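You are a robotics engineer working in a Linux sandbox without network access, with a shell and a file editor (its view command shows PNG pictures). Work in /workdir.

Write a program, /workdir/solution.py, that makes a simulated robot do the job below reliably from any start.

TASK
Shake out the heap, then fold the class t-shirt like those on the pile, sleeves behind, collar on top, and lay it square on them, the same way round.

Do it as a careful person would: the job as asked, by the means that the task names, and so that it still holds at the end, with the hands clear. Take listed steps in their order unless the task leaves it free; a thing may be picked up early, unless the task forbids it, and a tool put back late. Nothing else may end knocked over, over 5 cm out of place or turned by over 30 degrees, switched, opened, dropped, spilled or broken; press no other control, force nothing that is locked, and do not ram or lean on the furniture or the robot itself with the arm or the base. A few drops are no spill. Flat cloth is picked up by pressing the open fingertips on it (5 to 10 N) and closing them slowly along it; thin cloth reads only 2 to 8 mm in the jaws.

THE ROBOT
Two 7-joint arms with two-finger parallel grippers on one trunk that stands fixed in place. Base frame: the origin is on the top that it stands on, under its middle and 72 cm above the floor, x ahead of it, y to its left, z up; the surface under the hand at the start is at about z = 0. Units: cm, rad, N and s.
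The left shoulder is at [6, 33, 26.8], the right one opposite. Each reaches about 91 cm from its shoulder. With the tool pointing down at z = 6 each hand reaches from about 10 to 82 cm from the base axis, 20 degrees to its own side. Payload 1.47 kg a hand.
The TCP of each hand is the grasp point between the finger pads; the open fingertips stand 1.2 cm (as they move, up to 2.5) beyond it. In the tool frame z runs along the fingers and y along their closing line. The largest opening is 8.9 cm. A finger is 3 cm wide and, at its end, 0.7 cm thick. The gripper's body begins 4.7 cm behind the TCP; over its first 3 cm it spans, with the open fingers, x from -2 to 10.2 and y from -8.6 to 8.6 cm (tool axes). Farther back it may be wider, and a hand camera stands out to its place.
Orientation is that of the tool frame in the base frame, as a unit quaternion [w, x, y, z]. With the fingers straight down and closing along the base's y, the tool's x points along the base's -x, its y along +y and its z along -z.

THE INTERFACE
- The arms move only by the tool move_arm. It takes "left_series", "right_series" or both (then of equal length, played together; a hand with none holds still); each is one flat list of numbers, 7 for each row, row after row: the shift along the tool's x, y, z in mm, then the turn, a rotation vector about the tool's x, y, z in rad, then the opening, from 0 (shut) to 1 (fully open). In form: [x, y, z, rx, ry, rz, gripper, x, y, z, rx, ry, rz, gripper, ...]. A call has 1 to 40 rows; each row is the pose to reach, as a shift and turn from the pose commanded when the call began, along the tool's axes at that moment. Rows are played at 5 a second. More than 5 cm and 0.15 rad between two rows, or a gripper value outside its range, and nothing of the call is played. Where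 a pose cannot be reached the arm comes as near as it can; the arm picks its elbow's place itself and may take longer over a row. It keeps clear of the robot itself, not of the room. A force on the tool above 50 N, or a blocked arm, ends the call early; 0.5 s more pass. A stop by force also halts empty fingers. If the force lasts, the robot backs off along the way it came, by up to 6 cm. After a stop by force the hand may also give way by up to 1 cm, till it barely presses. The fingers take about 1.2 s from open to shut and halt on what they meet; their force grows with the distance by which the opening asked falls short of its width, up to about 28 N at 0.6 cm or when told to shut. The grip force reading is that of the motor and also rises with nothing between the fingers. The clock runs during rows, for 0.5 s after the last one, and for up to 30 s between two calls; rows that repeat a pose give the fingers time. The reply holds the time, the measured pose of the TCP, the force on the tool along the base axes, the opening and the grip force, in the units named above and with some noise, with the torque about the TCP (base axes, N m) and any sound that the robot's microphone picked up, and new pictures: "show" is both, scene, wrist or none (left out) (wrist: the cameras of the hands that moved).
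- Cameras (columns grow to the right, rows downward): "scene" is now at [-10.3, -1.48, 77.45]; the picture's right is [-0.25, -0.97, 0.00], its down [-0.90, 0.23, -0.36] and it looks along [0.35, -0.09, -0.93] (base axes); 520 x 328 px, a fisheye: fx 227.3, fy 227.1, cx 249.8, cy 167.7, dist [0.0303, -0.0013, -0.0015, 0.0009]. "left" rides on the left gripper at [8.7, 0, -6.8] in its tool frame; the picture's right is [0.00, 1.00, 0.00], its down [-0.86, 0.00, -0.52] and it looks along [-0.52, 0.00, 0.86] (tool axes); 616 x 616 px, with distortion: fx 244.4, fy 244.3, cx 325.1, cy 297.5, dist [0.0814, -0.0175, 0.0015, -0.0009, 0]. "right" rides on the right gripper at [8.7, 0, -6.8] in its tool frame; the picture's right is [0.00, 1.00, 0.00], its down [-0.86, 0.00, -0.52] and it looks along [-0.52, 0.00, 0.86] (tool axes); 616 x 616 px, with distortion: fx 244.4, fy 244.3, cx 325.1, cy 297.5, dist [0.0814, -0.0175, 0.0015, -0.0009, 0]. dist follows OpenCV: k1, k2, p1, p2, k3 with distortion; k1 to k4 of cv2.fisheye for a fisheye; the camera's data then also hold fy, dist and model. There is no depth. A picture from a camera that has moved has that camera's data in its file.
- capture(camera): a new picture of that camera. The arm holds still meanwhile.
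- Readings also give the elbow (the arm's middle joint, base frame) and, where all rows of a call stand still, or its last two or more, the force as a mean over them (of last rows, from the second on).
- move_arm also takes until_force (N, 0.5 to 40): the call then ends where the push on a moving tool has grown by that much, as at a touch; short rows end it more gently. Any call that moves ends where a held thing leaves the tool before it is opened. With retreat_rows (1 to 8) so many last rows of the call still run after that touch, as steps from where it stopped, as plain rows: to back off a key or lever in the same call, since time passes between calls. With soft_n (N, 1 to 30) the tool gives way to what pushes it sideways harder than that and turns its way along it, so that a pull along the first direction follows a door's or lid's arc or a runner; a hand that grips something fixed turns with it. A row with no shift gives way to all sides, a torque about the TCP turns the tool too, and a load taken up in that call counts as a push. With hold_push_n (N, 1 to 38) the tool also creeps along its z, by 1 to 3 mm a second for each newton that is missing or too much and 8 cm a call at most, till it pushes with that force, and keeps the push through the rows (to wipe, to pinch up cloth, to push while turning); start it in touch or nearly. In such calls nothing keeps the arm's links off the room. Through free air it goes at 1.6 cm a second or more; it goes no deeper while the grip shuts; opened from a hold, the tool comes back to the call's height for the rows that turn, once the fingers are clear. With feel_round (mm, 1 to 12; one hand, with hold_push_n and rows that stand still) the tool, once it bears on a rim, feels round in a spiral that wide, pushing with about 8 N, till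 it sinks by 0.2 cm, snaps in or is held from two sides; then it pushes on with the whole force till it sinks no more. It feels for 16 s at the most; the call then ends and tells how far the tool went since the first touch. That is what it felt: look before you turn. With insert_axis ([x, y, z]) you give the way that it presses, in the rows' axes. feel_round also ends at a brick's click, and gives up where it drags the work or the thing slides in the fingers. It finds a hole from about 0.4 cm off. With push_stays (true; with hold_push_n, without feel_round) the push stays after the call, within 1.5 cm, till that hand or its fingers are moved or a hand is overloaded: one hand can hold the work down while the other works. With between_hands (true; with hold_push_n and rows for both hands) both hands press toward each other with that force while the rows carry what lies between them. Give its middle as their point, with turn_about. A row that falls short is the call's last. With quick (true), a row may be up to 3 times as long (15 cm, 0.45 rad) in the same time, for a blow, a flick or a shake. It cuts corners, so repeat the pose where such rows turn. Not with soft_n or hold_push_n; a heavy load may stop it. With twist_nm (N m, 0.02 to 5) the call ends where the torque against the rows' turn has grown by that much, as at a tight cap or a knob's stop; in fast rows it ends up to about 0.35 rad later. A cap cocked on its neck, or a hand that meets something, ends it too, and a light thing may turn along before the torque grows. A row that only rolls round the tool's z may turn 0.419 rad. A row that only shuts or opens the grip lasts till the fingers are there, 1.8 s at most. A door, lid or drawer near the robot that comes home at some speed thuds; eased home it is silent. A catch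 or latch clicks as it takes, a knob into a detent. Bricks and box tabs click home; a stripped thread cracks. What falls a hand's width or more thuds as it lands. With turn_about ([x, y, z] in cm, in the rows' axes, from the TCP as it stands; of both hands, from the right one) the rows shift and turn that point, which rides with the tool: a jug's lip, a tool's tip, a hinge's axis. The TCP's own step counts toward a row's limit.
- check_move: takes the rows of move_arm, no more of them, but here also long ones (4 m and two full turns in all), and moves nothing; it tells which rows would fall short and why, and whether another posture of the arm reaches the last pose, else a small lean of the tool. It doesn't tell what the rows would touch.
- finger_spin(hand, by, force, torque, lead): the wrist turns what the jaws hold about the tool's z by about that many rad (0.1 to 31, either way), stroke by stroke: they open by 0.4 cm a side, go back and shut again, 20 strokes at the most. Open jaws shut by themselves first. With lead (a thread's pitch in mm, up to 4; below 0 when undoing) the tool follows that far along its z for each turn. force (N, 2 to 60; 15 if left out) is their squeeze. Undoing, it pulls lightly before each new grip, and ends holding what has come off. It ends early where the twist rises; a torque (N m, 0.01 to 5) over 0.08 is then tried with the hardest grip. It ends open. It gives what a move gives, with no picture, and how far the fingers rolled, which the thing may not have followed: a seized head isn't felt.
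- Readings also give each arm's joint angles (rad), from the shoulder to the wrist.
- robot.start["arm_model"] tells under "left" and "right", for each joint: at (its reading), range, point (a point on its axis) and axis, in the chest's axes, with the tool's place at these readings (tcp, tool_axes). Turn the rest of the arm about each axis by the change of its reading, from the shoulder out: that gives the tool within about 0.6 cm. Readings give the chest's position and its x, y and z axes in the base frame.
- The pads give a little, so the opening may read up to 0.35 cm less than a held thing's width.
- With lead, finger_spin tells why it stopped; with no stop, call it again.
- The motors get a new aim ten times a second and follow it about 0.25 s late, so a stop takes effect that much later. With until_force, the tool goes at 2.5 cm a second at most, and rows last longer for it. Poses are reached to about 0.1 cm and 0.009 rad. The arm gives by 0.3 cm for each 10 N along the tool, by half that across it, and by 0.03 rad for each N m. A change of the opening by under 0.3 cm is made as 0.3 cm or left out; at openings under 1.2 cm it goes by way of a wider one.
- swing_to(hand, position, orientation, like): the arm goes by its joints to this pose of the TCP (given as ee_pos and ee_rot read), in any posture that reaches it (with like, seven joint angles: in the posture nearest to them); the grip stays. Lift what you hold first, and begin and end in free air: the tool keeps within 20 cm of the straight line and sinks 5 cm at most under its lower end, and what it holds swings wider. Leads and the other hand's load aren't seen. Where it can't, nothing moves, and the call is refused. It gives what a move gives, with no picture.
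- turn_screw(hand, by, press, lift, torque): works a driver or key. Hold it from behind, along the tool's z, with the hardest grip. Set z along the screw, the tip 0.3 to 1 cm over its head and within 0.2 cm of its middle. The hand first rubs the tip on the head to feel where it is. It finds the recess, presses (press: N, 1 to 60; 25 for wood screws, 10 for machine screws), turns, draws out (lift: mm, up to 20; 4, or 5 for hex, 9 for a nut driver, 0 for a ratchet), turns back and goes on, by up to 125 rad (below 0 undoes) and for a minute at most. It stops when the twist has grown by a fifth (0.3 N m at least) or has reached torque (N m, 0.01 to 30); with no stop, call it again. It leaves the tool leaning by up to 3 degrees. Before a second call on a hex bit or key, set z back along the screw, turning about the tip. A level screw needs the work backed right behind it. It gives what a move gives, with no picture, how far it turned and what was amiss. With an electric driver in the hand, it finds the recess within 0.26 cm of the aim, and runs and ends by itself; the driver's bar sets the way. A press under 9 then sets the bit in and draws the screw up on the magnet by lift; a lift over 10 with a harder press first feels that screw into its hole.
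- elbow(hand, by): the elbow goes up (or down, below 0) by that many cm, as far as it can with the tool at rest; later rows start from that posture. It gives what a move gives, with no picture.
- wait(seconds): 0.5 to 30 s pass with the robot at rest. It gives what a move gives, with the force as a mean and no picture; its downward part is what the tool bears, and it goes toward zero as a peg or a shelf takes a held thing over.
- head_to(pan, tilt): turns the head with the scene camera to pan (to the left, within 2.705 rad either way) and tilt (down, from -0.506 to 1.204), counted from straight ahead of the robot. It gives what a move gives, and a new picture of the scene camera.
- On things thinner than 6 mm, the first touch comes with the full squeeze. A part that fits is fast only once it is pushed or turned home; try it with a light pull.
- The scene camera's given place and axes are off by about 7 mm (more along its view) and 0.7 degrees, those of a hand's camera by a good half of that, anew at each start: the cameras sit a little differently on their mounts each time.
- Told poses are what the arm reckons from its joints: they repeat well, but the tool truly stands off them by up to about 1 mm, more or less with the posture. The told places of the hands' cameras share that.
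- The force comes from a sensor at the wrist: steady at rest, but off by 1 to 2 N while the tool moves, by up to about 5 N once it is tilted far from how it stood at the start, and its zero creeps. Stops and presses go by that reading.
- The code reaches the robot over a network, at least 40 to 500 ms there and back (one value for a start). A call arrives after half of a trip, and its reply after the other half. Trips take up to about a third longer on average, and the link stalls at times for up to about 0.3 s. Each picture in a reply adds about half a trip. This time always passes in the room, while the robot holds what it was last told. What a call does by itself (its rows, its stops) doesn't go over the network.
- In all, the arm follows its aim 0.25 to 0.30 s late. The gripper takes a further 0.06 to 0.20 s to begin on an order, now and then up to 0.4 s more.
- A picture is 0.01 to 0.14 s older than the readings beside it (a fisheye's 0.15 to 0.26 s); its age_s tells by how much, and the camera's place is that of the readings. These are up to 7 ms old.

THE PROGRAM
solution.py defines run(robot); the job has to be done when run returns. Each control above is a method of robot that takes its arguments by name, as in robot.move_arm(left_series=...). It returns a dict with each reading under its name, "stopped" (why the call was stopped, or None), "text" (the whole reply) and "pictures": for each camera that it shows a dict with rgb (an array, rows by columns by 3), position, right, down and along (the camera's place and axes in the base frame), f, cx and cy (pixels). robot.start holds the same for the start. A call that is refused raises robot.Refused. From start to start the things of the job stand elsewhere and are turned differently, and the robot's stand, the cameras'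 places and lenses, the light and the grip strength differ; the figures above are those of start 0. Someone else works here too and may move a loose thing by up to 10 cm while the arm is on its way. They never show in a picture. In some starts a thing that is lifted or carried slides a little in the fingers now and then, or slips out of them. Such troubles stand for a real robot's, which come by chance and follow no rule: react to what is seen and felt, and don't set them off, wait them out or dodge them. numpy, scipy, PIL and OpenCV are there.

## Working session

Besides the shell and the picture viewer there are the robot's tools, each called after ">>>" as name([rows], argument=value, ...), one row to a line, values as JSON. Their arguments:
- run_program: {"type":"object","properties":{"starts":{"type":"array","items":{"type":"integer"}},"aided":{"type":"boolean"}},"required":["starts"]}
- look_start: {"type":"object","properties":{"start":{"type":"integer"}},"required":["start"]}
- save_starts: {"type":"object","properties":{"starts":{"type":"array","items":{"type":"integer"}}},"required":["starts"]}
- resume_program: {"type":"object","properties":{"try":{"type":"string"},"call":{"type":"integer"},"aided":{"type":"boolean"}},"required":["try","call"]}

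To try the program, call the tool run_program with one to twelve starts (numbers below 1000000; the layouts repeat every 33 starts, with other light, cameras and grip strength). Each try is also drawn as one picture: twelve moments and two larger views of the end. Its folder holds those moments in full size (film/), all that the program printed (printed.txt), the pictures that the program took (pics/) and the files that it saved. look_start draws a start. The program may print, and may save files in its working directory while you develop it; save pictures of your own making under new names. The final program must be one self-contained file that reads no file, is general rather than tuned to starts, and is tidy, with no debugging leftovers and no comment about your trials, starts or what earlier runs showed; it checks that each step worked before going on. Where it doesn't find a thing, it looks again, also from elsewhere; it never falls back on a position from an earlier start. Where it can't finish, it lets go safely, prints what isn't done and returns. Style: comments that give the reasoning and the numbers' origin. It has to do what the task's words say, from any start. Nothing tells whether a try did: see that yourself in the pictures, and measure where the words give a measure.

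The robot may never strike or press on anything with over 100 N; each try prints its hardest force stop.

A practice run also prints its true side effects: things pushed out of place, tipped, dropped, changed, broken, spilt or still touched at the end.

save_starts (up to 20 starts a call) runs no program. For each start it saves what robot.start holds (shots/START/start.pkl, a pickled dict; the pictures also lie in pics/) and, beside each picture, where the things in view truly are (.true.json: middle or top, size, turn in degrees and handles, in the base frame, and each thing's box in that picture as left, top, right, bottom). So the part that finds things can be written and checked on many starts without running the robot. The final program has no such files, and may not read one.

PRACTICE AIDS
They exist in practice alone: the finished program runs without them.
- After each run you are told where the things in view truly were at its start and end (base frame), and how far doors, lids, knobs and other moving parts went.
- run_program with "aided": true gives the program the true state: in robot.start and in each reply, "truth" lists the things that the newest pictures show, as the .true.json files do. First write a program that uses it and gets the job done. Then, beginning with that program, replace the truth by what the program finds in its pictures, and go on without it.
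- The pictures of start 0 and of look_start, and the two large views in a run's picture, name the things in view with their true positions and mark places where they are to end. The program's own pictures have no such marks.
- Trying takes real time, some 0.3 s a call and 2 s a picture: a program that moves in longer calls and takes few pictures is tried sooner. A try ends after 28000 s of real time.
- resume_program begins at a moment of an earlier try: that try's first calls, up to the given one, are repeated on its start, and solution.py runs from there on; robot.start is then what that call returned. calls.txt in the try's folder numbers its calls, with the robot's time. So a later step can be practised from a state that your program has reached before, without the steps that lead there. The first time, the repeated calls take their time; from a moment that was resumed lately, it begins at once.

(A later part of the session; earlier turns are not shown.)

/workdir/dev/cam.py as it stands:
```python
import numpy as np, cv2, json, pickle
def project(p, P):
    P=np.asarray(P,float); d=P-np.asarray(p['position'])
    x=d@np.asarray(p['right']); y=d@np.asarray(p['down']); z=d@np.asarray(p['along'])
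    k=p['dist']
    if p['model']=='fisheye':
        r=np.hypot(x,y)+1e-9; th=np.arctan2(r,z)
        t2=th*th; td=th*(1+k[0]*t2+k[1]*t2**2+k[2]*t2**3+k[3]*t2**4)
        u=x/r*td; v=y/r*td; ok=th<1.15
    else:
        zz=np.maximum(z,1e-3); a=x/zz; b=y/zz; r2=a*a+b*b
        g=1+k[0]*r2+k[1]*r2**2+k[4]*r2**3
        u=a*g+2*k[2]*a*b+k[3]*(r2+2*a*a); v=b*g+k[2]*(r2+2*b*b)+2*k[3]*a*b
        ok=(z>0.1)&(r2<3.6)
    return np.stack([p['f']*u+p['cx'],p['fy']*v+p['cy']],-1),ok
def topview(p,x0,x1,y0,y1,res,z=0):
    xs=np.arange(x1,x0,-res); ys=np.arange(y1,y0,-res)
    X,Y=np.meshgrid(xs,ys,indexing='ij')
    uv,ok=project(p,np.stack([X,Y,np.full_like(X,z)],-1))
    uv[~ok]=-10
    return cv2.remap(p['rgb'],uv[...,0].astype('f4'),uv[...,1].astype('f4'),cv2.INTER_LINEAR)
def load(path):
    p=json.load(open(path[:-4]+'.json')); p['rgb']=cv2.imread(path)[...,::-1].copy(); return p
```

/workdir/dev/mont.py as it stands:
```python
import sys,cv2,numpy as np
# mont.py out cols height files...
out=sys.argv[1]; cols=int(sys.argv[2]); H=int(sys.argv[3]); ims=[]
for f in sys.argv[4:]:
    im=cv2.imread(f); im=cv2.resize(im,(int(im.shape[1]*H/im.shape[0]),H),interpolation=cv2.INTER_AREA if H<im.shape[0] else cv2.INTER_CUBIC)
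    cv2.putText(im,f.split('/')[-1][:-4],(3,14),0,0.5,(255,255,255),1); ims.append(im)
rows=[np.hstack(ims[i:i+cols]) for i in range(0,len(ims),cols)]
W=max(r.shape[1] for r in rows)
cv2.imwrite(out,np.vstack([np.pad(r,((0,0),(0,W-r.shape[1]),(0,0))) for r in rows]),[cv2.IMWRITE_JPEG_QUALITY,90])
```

```bash
cd /workdir; grep check runs/007_start1/log.txt | cut -c1-330 | head -20;  python3 dev/mont.py v/a.jpg 4 440 $(for s in 3 4 5 6 8 9 10 12 13 18; do ls runs/007_start$s/pics/*right.png | tail -n1; done)
```

```text
check right ['16,-28,2'] 20 right hand would fall short: row 14, 15, 16, 17, 18, 19, 20 (row 14: joint 4 at its end (1 is at the shoulder); short by 1.0 cm and 0.0 rad; no clear posture reaches the last pose from here; it does with the tool turned by [-0.244, 0.07, 0.0] rad about the base axes)
check right ['16,-28,2'] 20 right hand would fall short: row 14, 15, 16, 17, 18, 19, 20 (row 14: joint 4 at its end (1 is at the shoulder); short by 1.0 cm and 0.0 rad; no clear posture reaches the last pose from here)
check right ['16,-28,15'] 20 right hand would fall short: row 19, 20 (row 19: the arm would meet the robot's body; short by 0.4 cm and 0.0 rad; no clear posture reaches the last pose from here; it does with the tool turned by [-0.244, 0.07, 0.0] rad about the base axes)
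check right ['16,-28,15'] 20 right hand would fall short: row 18, 19, 20 (row 18: the arm would meet the robot's body; short by 0.5 cm and 0.0 rad; no clear posture reaches the last pose from here; it does with the tool turned by [-0.244, 0.454, 0.0] rad about the base axes)
check right ['16,-28,30'] 20 every row is in reach
check right ['16,-28,30'] 20 every row is in reach
check right ['16,-28,45'] 20 every row is in reach
check right ['16,-28,45'] 20 every row is in reach
check left ['-2,-11,2'] 14 every row is in reach
check left ['-2,-5,2'] 14 left hand would fall short: row 10, 11, 12, 13, 14 (row 10: the arm would meet the robot's body; short by 1.0 cm and 0.0 rad; no clear posture reaches the last pose from here)
check left ['-2,-11,2'] 14 every row is in reach
check left ['-2,-5,2'] 14 left hand would fall short: row 10, 11, 12, 13, 14 (row 10: the arm would meet the robot's body; short by 0.4 cm and 0.0 rad; no clear posture reaches the last pose from here)
check left ['-2,-11,2'] 14 every row is in reach
check left ['-2,-5,2'] 14 left hand would fall short: row 10, 11, 12, 13, 14 (row 10: the arm would meet the robot's body; short by 0.7 cm and 0.0 rad; no clear posture reaches the last pose from here)
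check right ['-9,-24,15'] 12 every row is in reach
check right ['-9,-24,15'] 12 right hand would fall short: row 7, 8, 9, 10, 11, 12 (row 7: the arm would meet the robot's body; short by 0.7 cm and 1.204 rad; another posture of the arm reaches the last pose)
check right ['-9,-24,15'] 12 every row is in reach
check right ['-13,-22,15'] 12 right hand would fall short: row 8, 9, 10, 11 (row 8: the arm would meet the robot's body; short by 0.4 cm and 0.017 rad; another posture of the arm reaches the last pose)
check right ['-13,-22,15'] 12 right hand would fall short: row 7, 8, 9, 10, 11, 12 (row 7: joint 2, 7 at its end (1 is at the shoulder); short by 0.6 cm and 0.454 rad; another posture of the arm reaches the last pose)
check right ['-13,-22,15'] 12 every row is in reach
```

View /workdir/v/a.jpg

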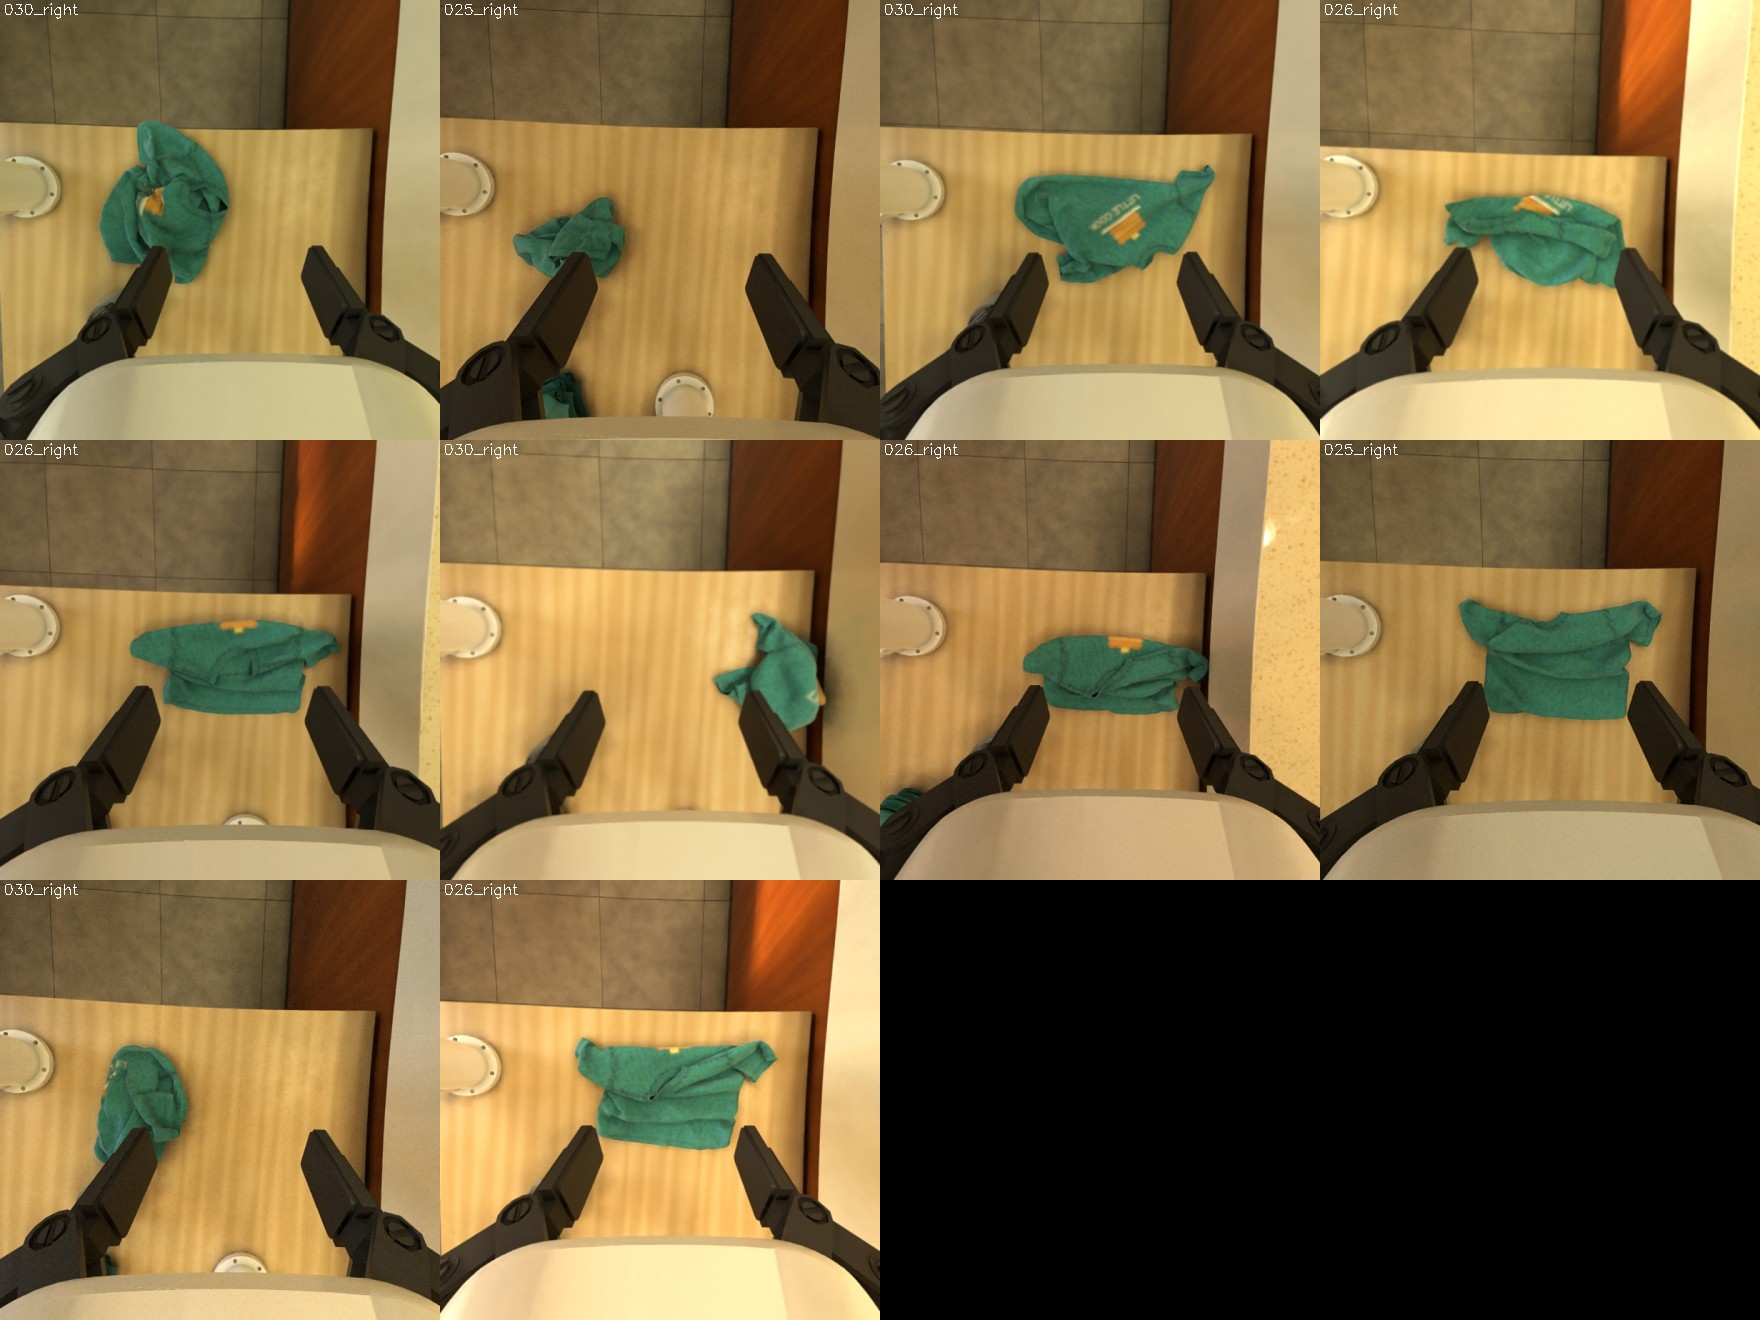

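```bash
cd /workdir; grep check runs/007_start1/log.txt | tail -n +21| cut -c1-130 | sed 's/right hand would fall short//' ; cut -c1-230 runs/007_start12/log.txt | tail -n +5; for s in 3 4 5 6 8 9 10 13 18; do echo $s $(grep ^held runs/007_start$s/log.txt); grep -h "stopped\|short" runs/007_start$s/log.txt | sed 's/q[-0-9.,]*//g' | cut -c1-190; done
```

```text
check right ['-16,-20,15'] 12 : row 8, 9, 10, 11, 12 (row 8: the arm would meet the robot's body; short
check right ['-16,-20,15'] 12 : row 7, 8, 9, 10, 11, 12 (row 7: joint 2, 7 at its end (1 is at the shou
check right ['-16,-20,15'] 12 : row 8, 9, 10, 11 (row 8: the arm would meet the robot's body; short by 
check right ['-9,-24,30'] 12 every row is in reach
check right ['-9,-24,30'] 12 every row is in reach
check right ['-9,-24,30'] 12 every row is in reach
check right ['-13,-22,30'] 12 every row is in reach
check right ['-13,-22,30'] 12 every row is in reach
check right ['-13,-22,30'] 12 every row is in reach
check right ['-16,-20,30'] 12 : row 9, 10, 11, 12 (row 9: the arm would meet the robot's body; short by
check right ['-16,-20,30'] 12 every row is in reach
check right ['-16,-20,30'] 12 every row is in reach
check right ['-9,-24,45'] 12 every row is in reach
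check right ['-9,-24,45'] 12 every row is in reach
check right ['-9,-24,45'] 12 every row is in reach
check right ['-13,-22,45'] 12 every row is in reach
check right ['-13,-22,45'] 12 every row is in reach
check right ['-13,-22,45'] 12 every row is in reach
check right ['-16,-20,45'] 12 : row 9, 10, 11, 12 (row 9: the arm would meet the robot's body; short by
check right ['-16,-20,45'] 12 every row is in reach
check right ['-16,-20,45'] 12 every row is in reach
check right ['35,-10,68'] 12 : row 9, 10, 11, 12 (row 9: the arm is stretched; short by 1.9 cm and 0.0 
4 [14 t=6.1] run<<module> L 36.0,24.0,35.0 w3.01 F-0 q0.6,-0.6,-0.2,2.2,-0.1,1.5,0.1 R 20.4,10.4,22.0 w4.96 F0 q0.8,-0.0,0.4,2.1,0.0,1.1,-0.0  
5 [18 t=7.3] run<<module> L 36.0,24.0,35.0 w3.01 F-0 q0.6,-0.6,-0.2,2.2,-0.1,1.5,0.1 R 20.3,10.4,9.1 w4.96 F0 q0.8,0.2,0.4,2.3,-0.1,0.7,0.1  
6 [114 t=19.2] run<<module> L 36.0,24.0,35.0 w3.01 F-0 q0.6,-0.6,-0.2,2.2,-0.1,1.5,0.1 R 20.4,10.4,9.0 w0.53 F0 q0.8,0.2,0.4,2.3,-0.1,0.7,0.1  
7 [144 t=22.2] drag<run L 36.0,24.0,35.0 w3.01 F-0 q0.6,-0.6,-0.2,2.2,-0.1,1.5,0.1 R 27.1,5.9,52.0 w0.53 F-1 q0.7,0.1,0.4,1.0,-0.1,2.0,0.1  
   truth hang own [[20.8, 6.3, 27.8], [26.0, 3.7, 31.8], [34.6, 6.7, 26.5], [22.1, 11.5, 23.6]] neck [31.3, 11.3, 29.5] open 0.15 top 51.8
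8 [176 t=26.0] drag<run L 36.0,24.0,35.0 w3.01 F-0 q0.6,-0.6,-0.2,2.2,-0.1,1.5,0.1 R 39.0,-27.2,4.1 w0.53 F0 q0.4,-0.0,-0.2,2.7,-0.0,0.5,-1.0  
   truth dragged own [[27.1, -11.7, 0.2], [34.4, -17.5, 0.2], [41.0, -8.8, 0.1], [28.0, -4.2, 0.2]] neck [38.4, -7.4, 1.9] open 0.26 top 6.6
9 [195 t=28.7] run<<module> L 36.0,24.0,35.0 w3.01 F-0 q0.6,-0.6,-0.2,2.2,-0.1,1.5,0.1 R 39.0,-27.2,18.2 w2.94 F0 q0.4,-0.4,-0.2,2.6,-0.1,1.0,-0.9  
10 [201 t=31.1] pinch<run L 36.0,24.0,35.0 w3.01 F-0 q0.6,-0.6,-0.2,2.2,-0.1,1.5,0.1 R 28.6,-5.5,3.0 w2.94 F0 q0.5,0.1,0.4,2.7,-0.0,0.4,0.5  
11 [228 t=34.4] pinch<run L 36.0,24.0,35.0 w3.01 F-0 q0.6,-0.6,-0.2,2.2,-0.1,1.5,0.1 R 28.8,-5.4,2.7 w0.31 F6 q0.5,0.1,0.4,2.7,-0.1,0.4,0.5  
12 [256 t=37.9] drag<run L 36.0,24.0,35.0 w3.01 F-0 q0.6,-0.6,-0.2,2.2,-0.1,1.5,0.1 R 27.2,6.1,51.7 w0.31 F-0 q0.7,0.2,0.5,1.0,-0.1,2.0,0.1  
   truth hang own [[20.3, 6.9, 16.3], [24.6, 0.2, 0.9], [28.9, 9.6, 3.3], [27.3, 6.4, 49.0]] neck [23.3, 13.9, 27.2] open 0.14 top 50.5
13 [283 t=41.6] drag<run L 36.0,24.0,35.0 w3.01 F-0 q0.6,-0.6,-0.2,2.2,-0.1,1.5,0.1 R 39.3,-26.8,3.9 w0.31 F0 q0.3,-0.0,-0.1,2.7,0.0,0.4,-1.0  
   truth dragged own [[22.6, -1.4, 0.2], [24.7, 1.8, 0.1], [25.1, 13.0, 0.3], [39.3, -26.5, 1.2]] neck [33.9, -4.4, 4.4] open 0.32 top 6.7
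14 [300 t=44.1] pinch<run L 25.5,11.7,3.0 w3.01 F1 q0.6,-0.1,0.2,2.9,0.1,0.4,1.1 R 39.3,-26.8,3.9 w0.31 F0 q0.3,-0.0,-0.1,2.7,0.0,0.4,-1.0  
15 [337 t=47.8] pinch<run L 25.7,11.5,2.8 w0.37 F6 q0.6,-0.1,0.2,2.9,0.1,0.4,1.1 R 39.3,-26.8,3.9 w0.31 F0 q0.3,-0.0,-0.1,2.7,0.0,0.4,-1.0  
held {'right': np.int64(3), 'left': np.int64(2)}
16 [376 t=50.7] run<<module> L 26.0,11.5,41.7 w0.37 F-0 q0.6,-0.6,0.1,2.0,0.1,1.7,1.1 R 39.3,-26.7,42.0 w0.31 F-0 q0.3,-0.4,-0.1,1.9,-0.0,1.7,-1.0  
   truth diag own [[35.8, -22.1, 6.7], [28.9, 6.3, 6.8], [26.1, 11.5, 39.4], [39.3, -26.4, 39.3]] neck [32.4, -4.4, 33.4] open 0.24 top 40.8
17 [386 t=52.3] run<<module> L 30.0,11.5,56.7 w0.37 F-1 q0.6,-0.2,0.1,1.2,0.0,2.1,1.0 R 43.3,-26.7,57.0 w0.31 F-1 q0.3,0.0,-0.1,0.9,0.0,2.2,-1.0  
18 [409 t=54.3] run<<module> L 20.9,13.1,46.0 w0.31 F-1 q0.5,-0.7,0.2,1.9,0.1,1.9,1.5 R 47.7,-13.8,46.1 w0.31 F-0 q0.4,0.0,-0.0,1.3,-0.0,1.8,-0.4  
   truth sleeves own [[43.7, -11.7, 9.9], [25.6, 11.6, 10.5], [20.9, 13.2, 43.7], [47.9, -13.5, 43.4]] neck [33.7, 2.8, 36.3] open 0.23 top 44.9
19 [451 t=57.7] run<<module> L 25.5,18.3,4.0 w0.31 F-0 q0.4,-0.4,0.4,3.0,0.3,0.5,1.3 R 52.9,-9.2,4.0 w0.31 F0 q0.5,0.5,-0.0,2.0,0.0,0.7,-0.3  
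   truth laid own [[34.1, -18.8, 0.6], [15.1, 1.7, 0.2], [25.5, 18.4, 1.7], [53.0, -8.9, 1.3]] neck [35.8, 5.1, 1.3] open 0.54 top 5.1
20 [471 t=60.2] run<<module> L 25.5,18.4,18.1 w4.03 F0 q0.4,-0.8,0.3,2.8,0.2,1.1,1.3 R 52.9,-9.3,17.9 w4.03 F-0 q0.5,0.2,-0.0,1.9,0.0,1.0,-0.3  
21 [476 t=63.0] run<<module> L 36.1,23.9,34.9 w3.04 F-0 q0.5,-0.6,-0.2,2.2,-0.1,1.5,0.1 R 31.3,-2.6,30.0 w8.87 F0 q0.6,-0.7,0.2,2.6,0.2,0.7,-0.0  
   truth end own [[34.1, -18.8, 0.6], [15.1, 1.7, 0.2], [25.1, 19.0, 0.9], [53.0, -9.4, 1.3]] neck [35.8, 5.1, 1.4] open 0.55 top 5.1
3 held {'right': np.int64(3), 'left': np.int64(1)}
17 [372 t=51.0] run<<module> L 22.7,0.5,11.3 w0.2 F-2  R 40.4,-27.2,11.7 w0.32 F0  stopped in row 9 (right hand): the force on the tool passed its limit at 50 N (the readings are from after 
4 held {'right': np.int64(3), 'left': np.int64(2)}
19 [531 t=60.4] run<<module> L 13.6,6.0,35.8 w0.68 F-0  R 40.9,-21.2,35.9 w0.0 F0  stopped in row 5 (right hand): the held thing left the tool; the commanded pose is now the measured one 
5 held {'right': np.int64(3), 'left': np.int64(1)}
17 [414 t=52.4] run<<module> L 20.0,5.8,12.1 w0.24 F-2  R 40.1,-27.7,12.3 w0.32 F0  stopped in row 9 (right hand): the force on the tool passed its limit at 50 N (the readings are from after
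6 held {'right': np.int64(3), 'left': np.int64(2)}
8 [173 t=25.4] drag<run L 36.0,24.0,35.0 w3.0 F-0  R 37.4,-23.0,9.2 w0.4 F-0  stopped in row 15 (right hand): the force on the tool passed its limit at 50 N (the readings are from after the 
13 [297 t=44.0] drag<run L 36.0,24.0,35.0 w3.0 F-0  R 37.6,-22.9,9.2 w0.33 F-0  stopped in row 15 (right hand): the force on the tool passed its limit at 50 N (the readings are from after th
19 [478 t=63.9] run<<module> L 20.4,12.9,12.4 w0.29 F-3  R 47.4,-14.8,12.7 w0.36 F1  stopped in row 12 (right hand): the force on the tool passed its limit at 50 N (the readings are from aft
8 held {'right': np.int64(3), 'left': np.int64(2)}
8 [164 t=25.7] drag<run L 36.0,24.0,35.0 w2.95 F-0  R 37.6,-22.8,8.9 w0.4 F-0  stopped in row 15 (right hand): the force on the tool passed its limit at 50 N (the readings are from after the
13 [355 t=49.6] drag<run L 36.0,24.0,35.0 w2.95 F-0  R 37.5,-23.1,8.8 w0.36 F-0  stopped in row 15 (right hand): the force on the tool passed its limit at 50 N (the readings are from after t
19 [580 t=70.3] run<<module> L 20.3,12.6,12.4 w0.36 F-0  R 47.3,-14.7,12.6 w0.36 F0  stopped in row 12 (right hand): the force on the tool passed its limit at 50 N (the readings are from aft
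9 held {'right': np.int64(3), 'left': np.int64(1)}
17 [408 t=54.8] run<<module> L 20.5,6.5,10.9 w0.27 F0  R 40.7,-26.9,11.3 w0.32 F-0  stopped in row 9 (right hand): the force on the tool passed its limit at 50 N (the readings are from after
21 [561 t=69.5] run<<module> L 26.4,-3.0,15.3 w0.0 F0  R 44.0,-26.9,23.7 w0.32 F-0  stopped in row 4 (left hand): the held thing left the tool; the commanded pose is now the measured one 
10 held {'right': np.int64(3), 'left': np.int64(2)}
8 [171 t=27.6] drag<run L 36.0,24.0,35.0 w3.0 F0  R 36.3,-20.1,13.1 w0.36 F4  stopped in row 14 (right hand): the force on the tool passed its limit at 50 N (the readings are from after the 
13 [294 t=48.2] drag<run L 36.0,24.0,35.0 w3.0 F0  R 36.4,-20.1,13.0 w0.31 F5  stopped in row 14 (right hand): the force on the tool passed its limit at 50 N (the readings are from after the
19 [481 t=70.5] run<<module> L 17.3,9.6,18.1 w0.55 F-1  R 44.2,-17.4,18.9 w0.31 F4  stopped in row 10 (right hand): the force on the tool passed its limit at 50 N (the readings are from afte
13 held {'right': np.int64(3), 'left': np.int64(1)}
17 [428 t=52.9] run<<module> L 24.4,-0.1,11.6 w0.19 F0  R 40.5,-27.3,12.2 w0.31 F0  stopped in row 9 (right hand): the force on the tool passed its limit at 52 N (the readings are from after
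22 [556 t=66.4] run<<module> L 20.9,13.0,45.8 w0.25 F-0  R 47.6,-13.8,45.9 w0.0 F-0  stopped in row 11 (right hand): the held thing left the tool; the commanded pose is now the measured one 
18 held {'right': np.int64(3), 'left': np.int64(2)}
7 [139 t=22.4] drag<run L 36.0,24.1,35.1 w2.97 F1  R 32.1,10.2,31.0 w0.4 F-2  stopped in row 7 (right hand): the force on the tool passed its limit at 50 N (the readings are from after the s
```

```bash
cd /workdir; P=runs/007_start12/pics; python3 dev/mont.py v/a.jpg 4 310 $(ls $P/*scene.png | tail -n 8) $(ls $P/*right.png $P/*left.png | grep -v 000_ | head -4)
```

```text
(no output)
```

View /workdir/v/a.jpg

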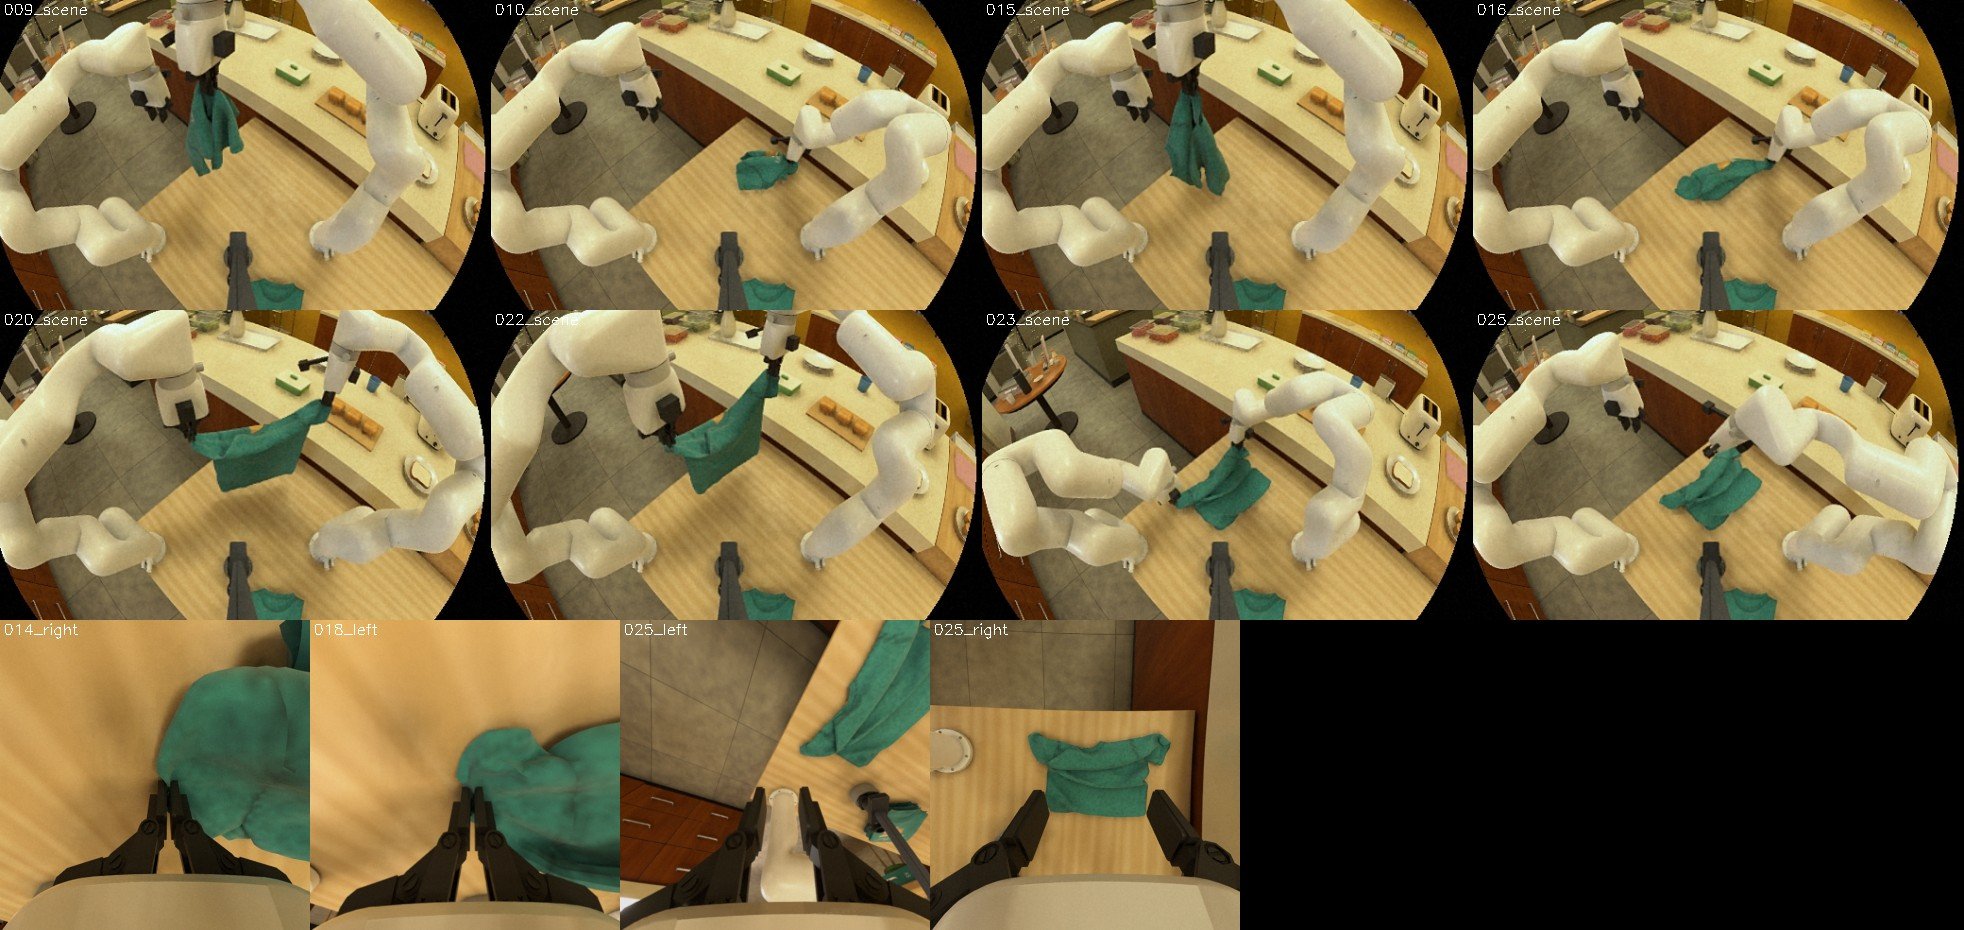

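```bash
cd /workdir; cat > dev/t1.py <<'E'
from cam import *
import glob
def hsv(im): return cv2.cvtColor(im,cv2.COLOR_RGB2HSV)
ims=[]
for s in [0,1,5,8,19,21,22,30]:
    d=pickle.load(open(f'shots/{s}/start.pkl','rb'))
    im=cv2.GaussianBlur(topview(d['pictures']['scene'],-50,80,-80,40,0.5),(0,0),1).astype('f4')+4
    L=np.log(im); Y,X=np.mgrid[:260,:240]; x=80-Y*.5; y=40-X*.5
    ring=(np.hypot(x-5,y+15)<8)
    ref=np.median(L[ring],0); D=L-ref
    a=D[...,2]-D[...,1]; b=D[...,0]-D[...,1]; c=D[...,1]
    f=lambda a,k: cv2.applyColorMap(np.clip(128+a*k,0,255).astype('u1'),cv2.COLORMAP_JET)
    ims.append(np.vstack([(im[...,::-1]-4).astype('u1'),f(a,400),f(b,500),f(c,150)]))
cv2.imwrite('v/a.jpg',np.hstack(ims))
E
python3 dev/t1.py; python3 dev/mont.py v/b.jpg 5 250 $(ls runs/007_start0/pics/*scene.png | tail -n5) $(ls runs/007_start1/pics/*scene.png | tail -n5)
```

```text
(no output)
```

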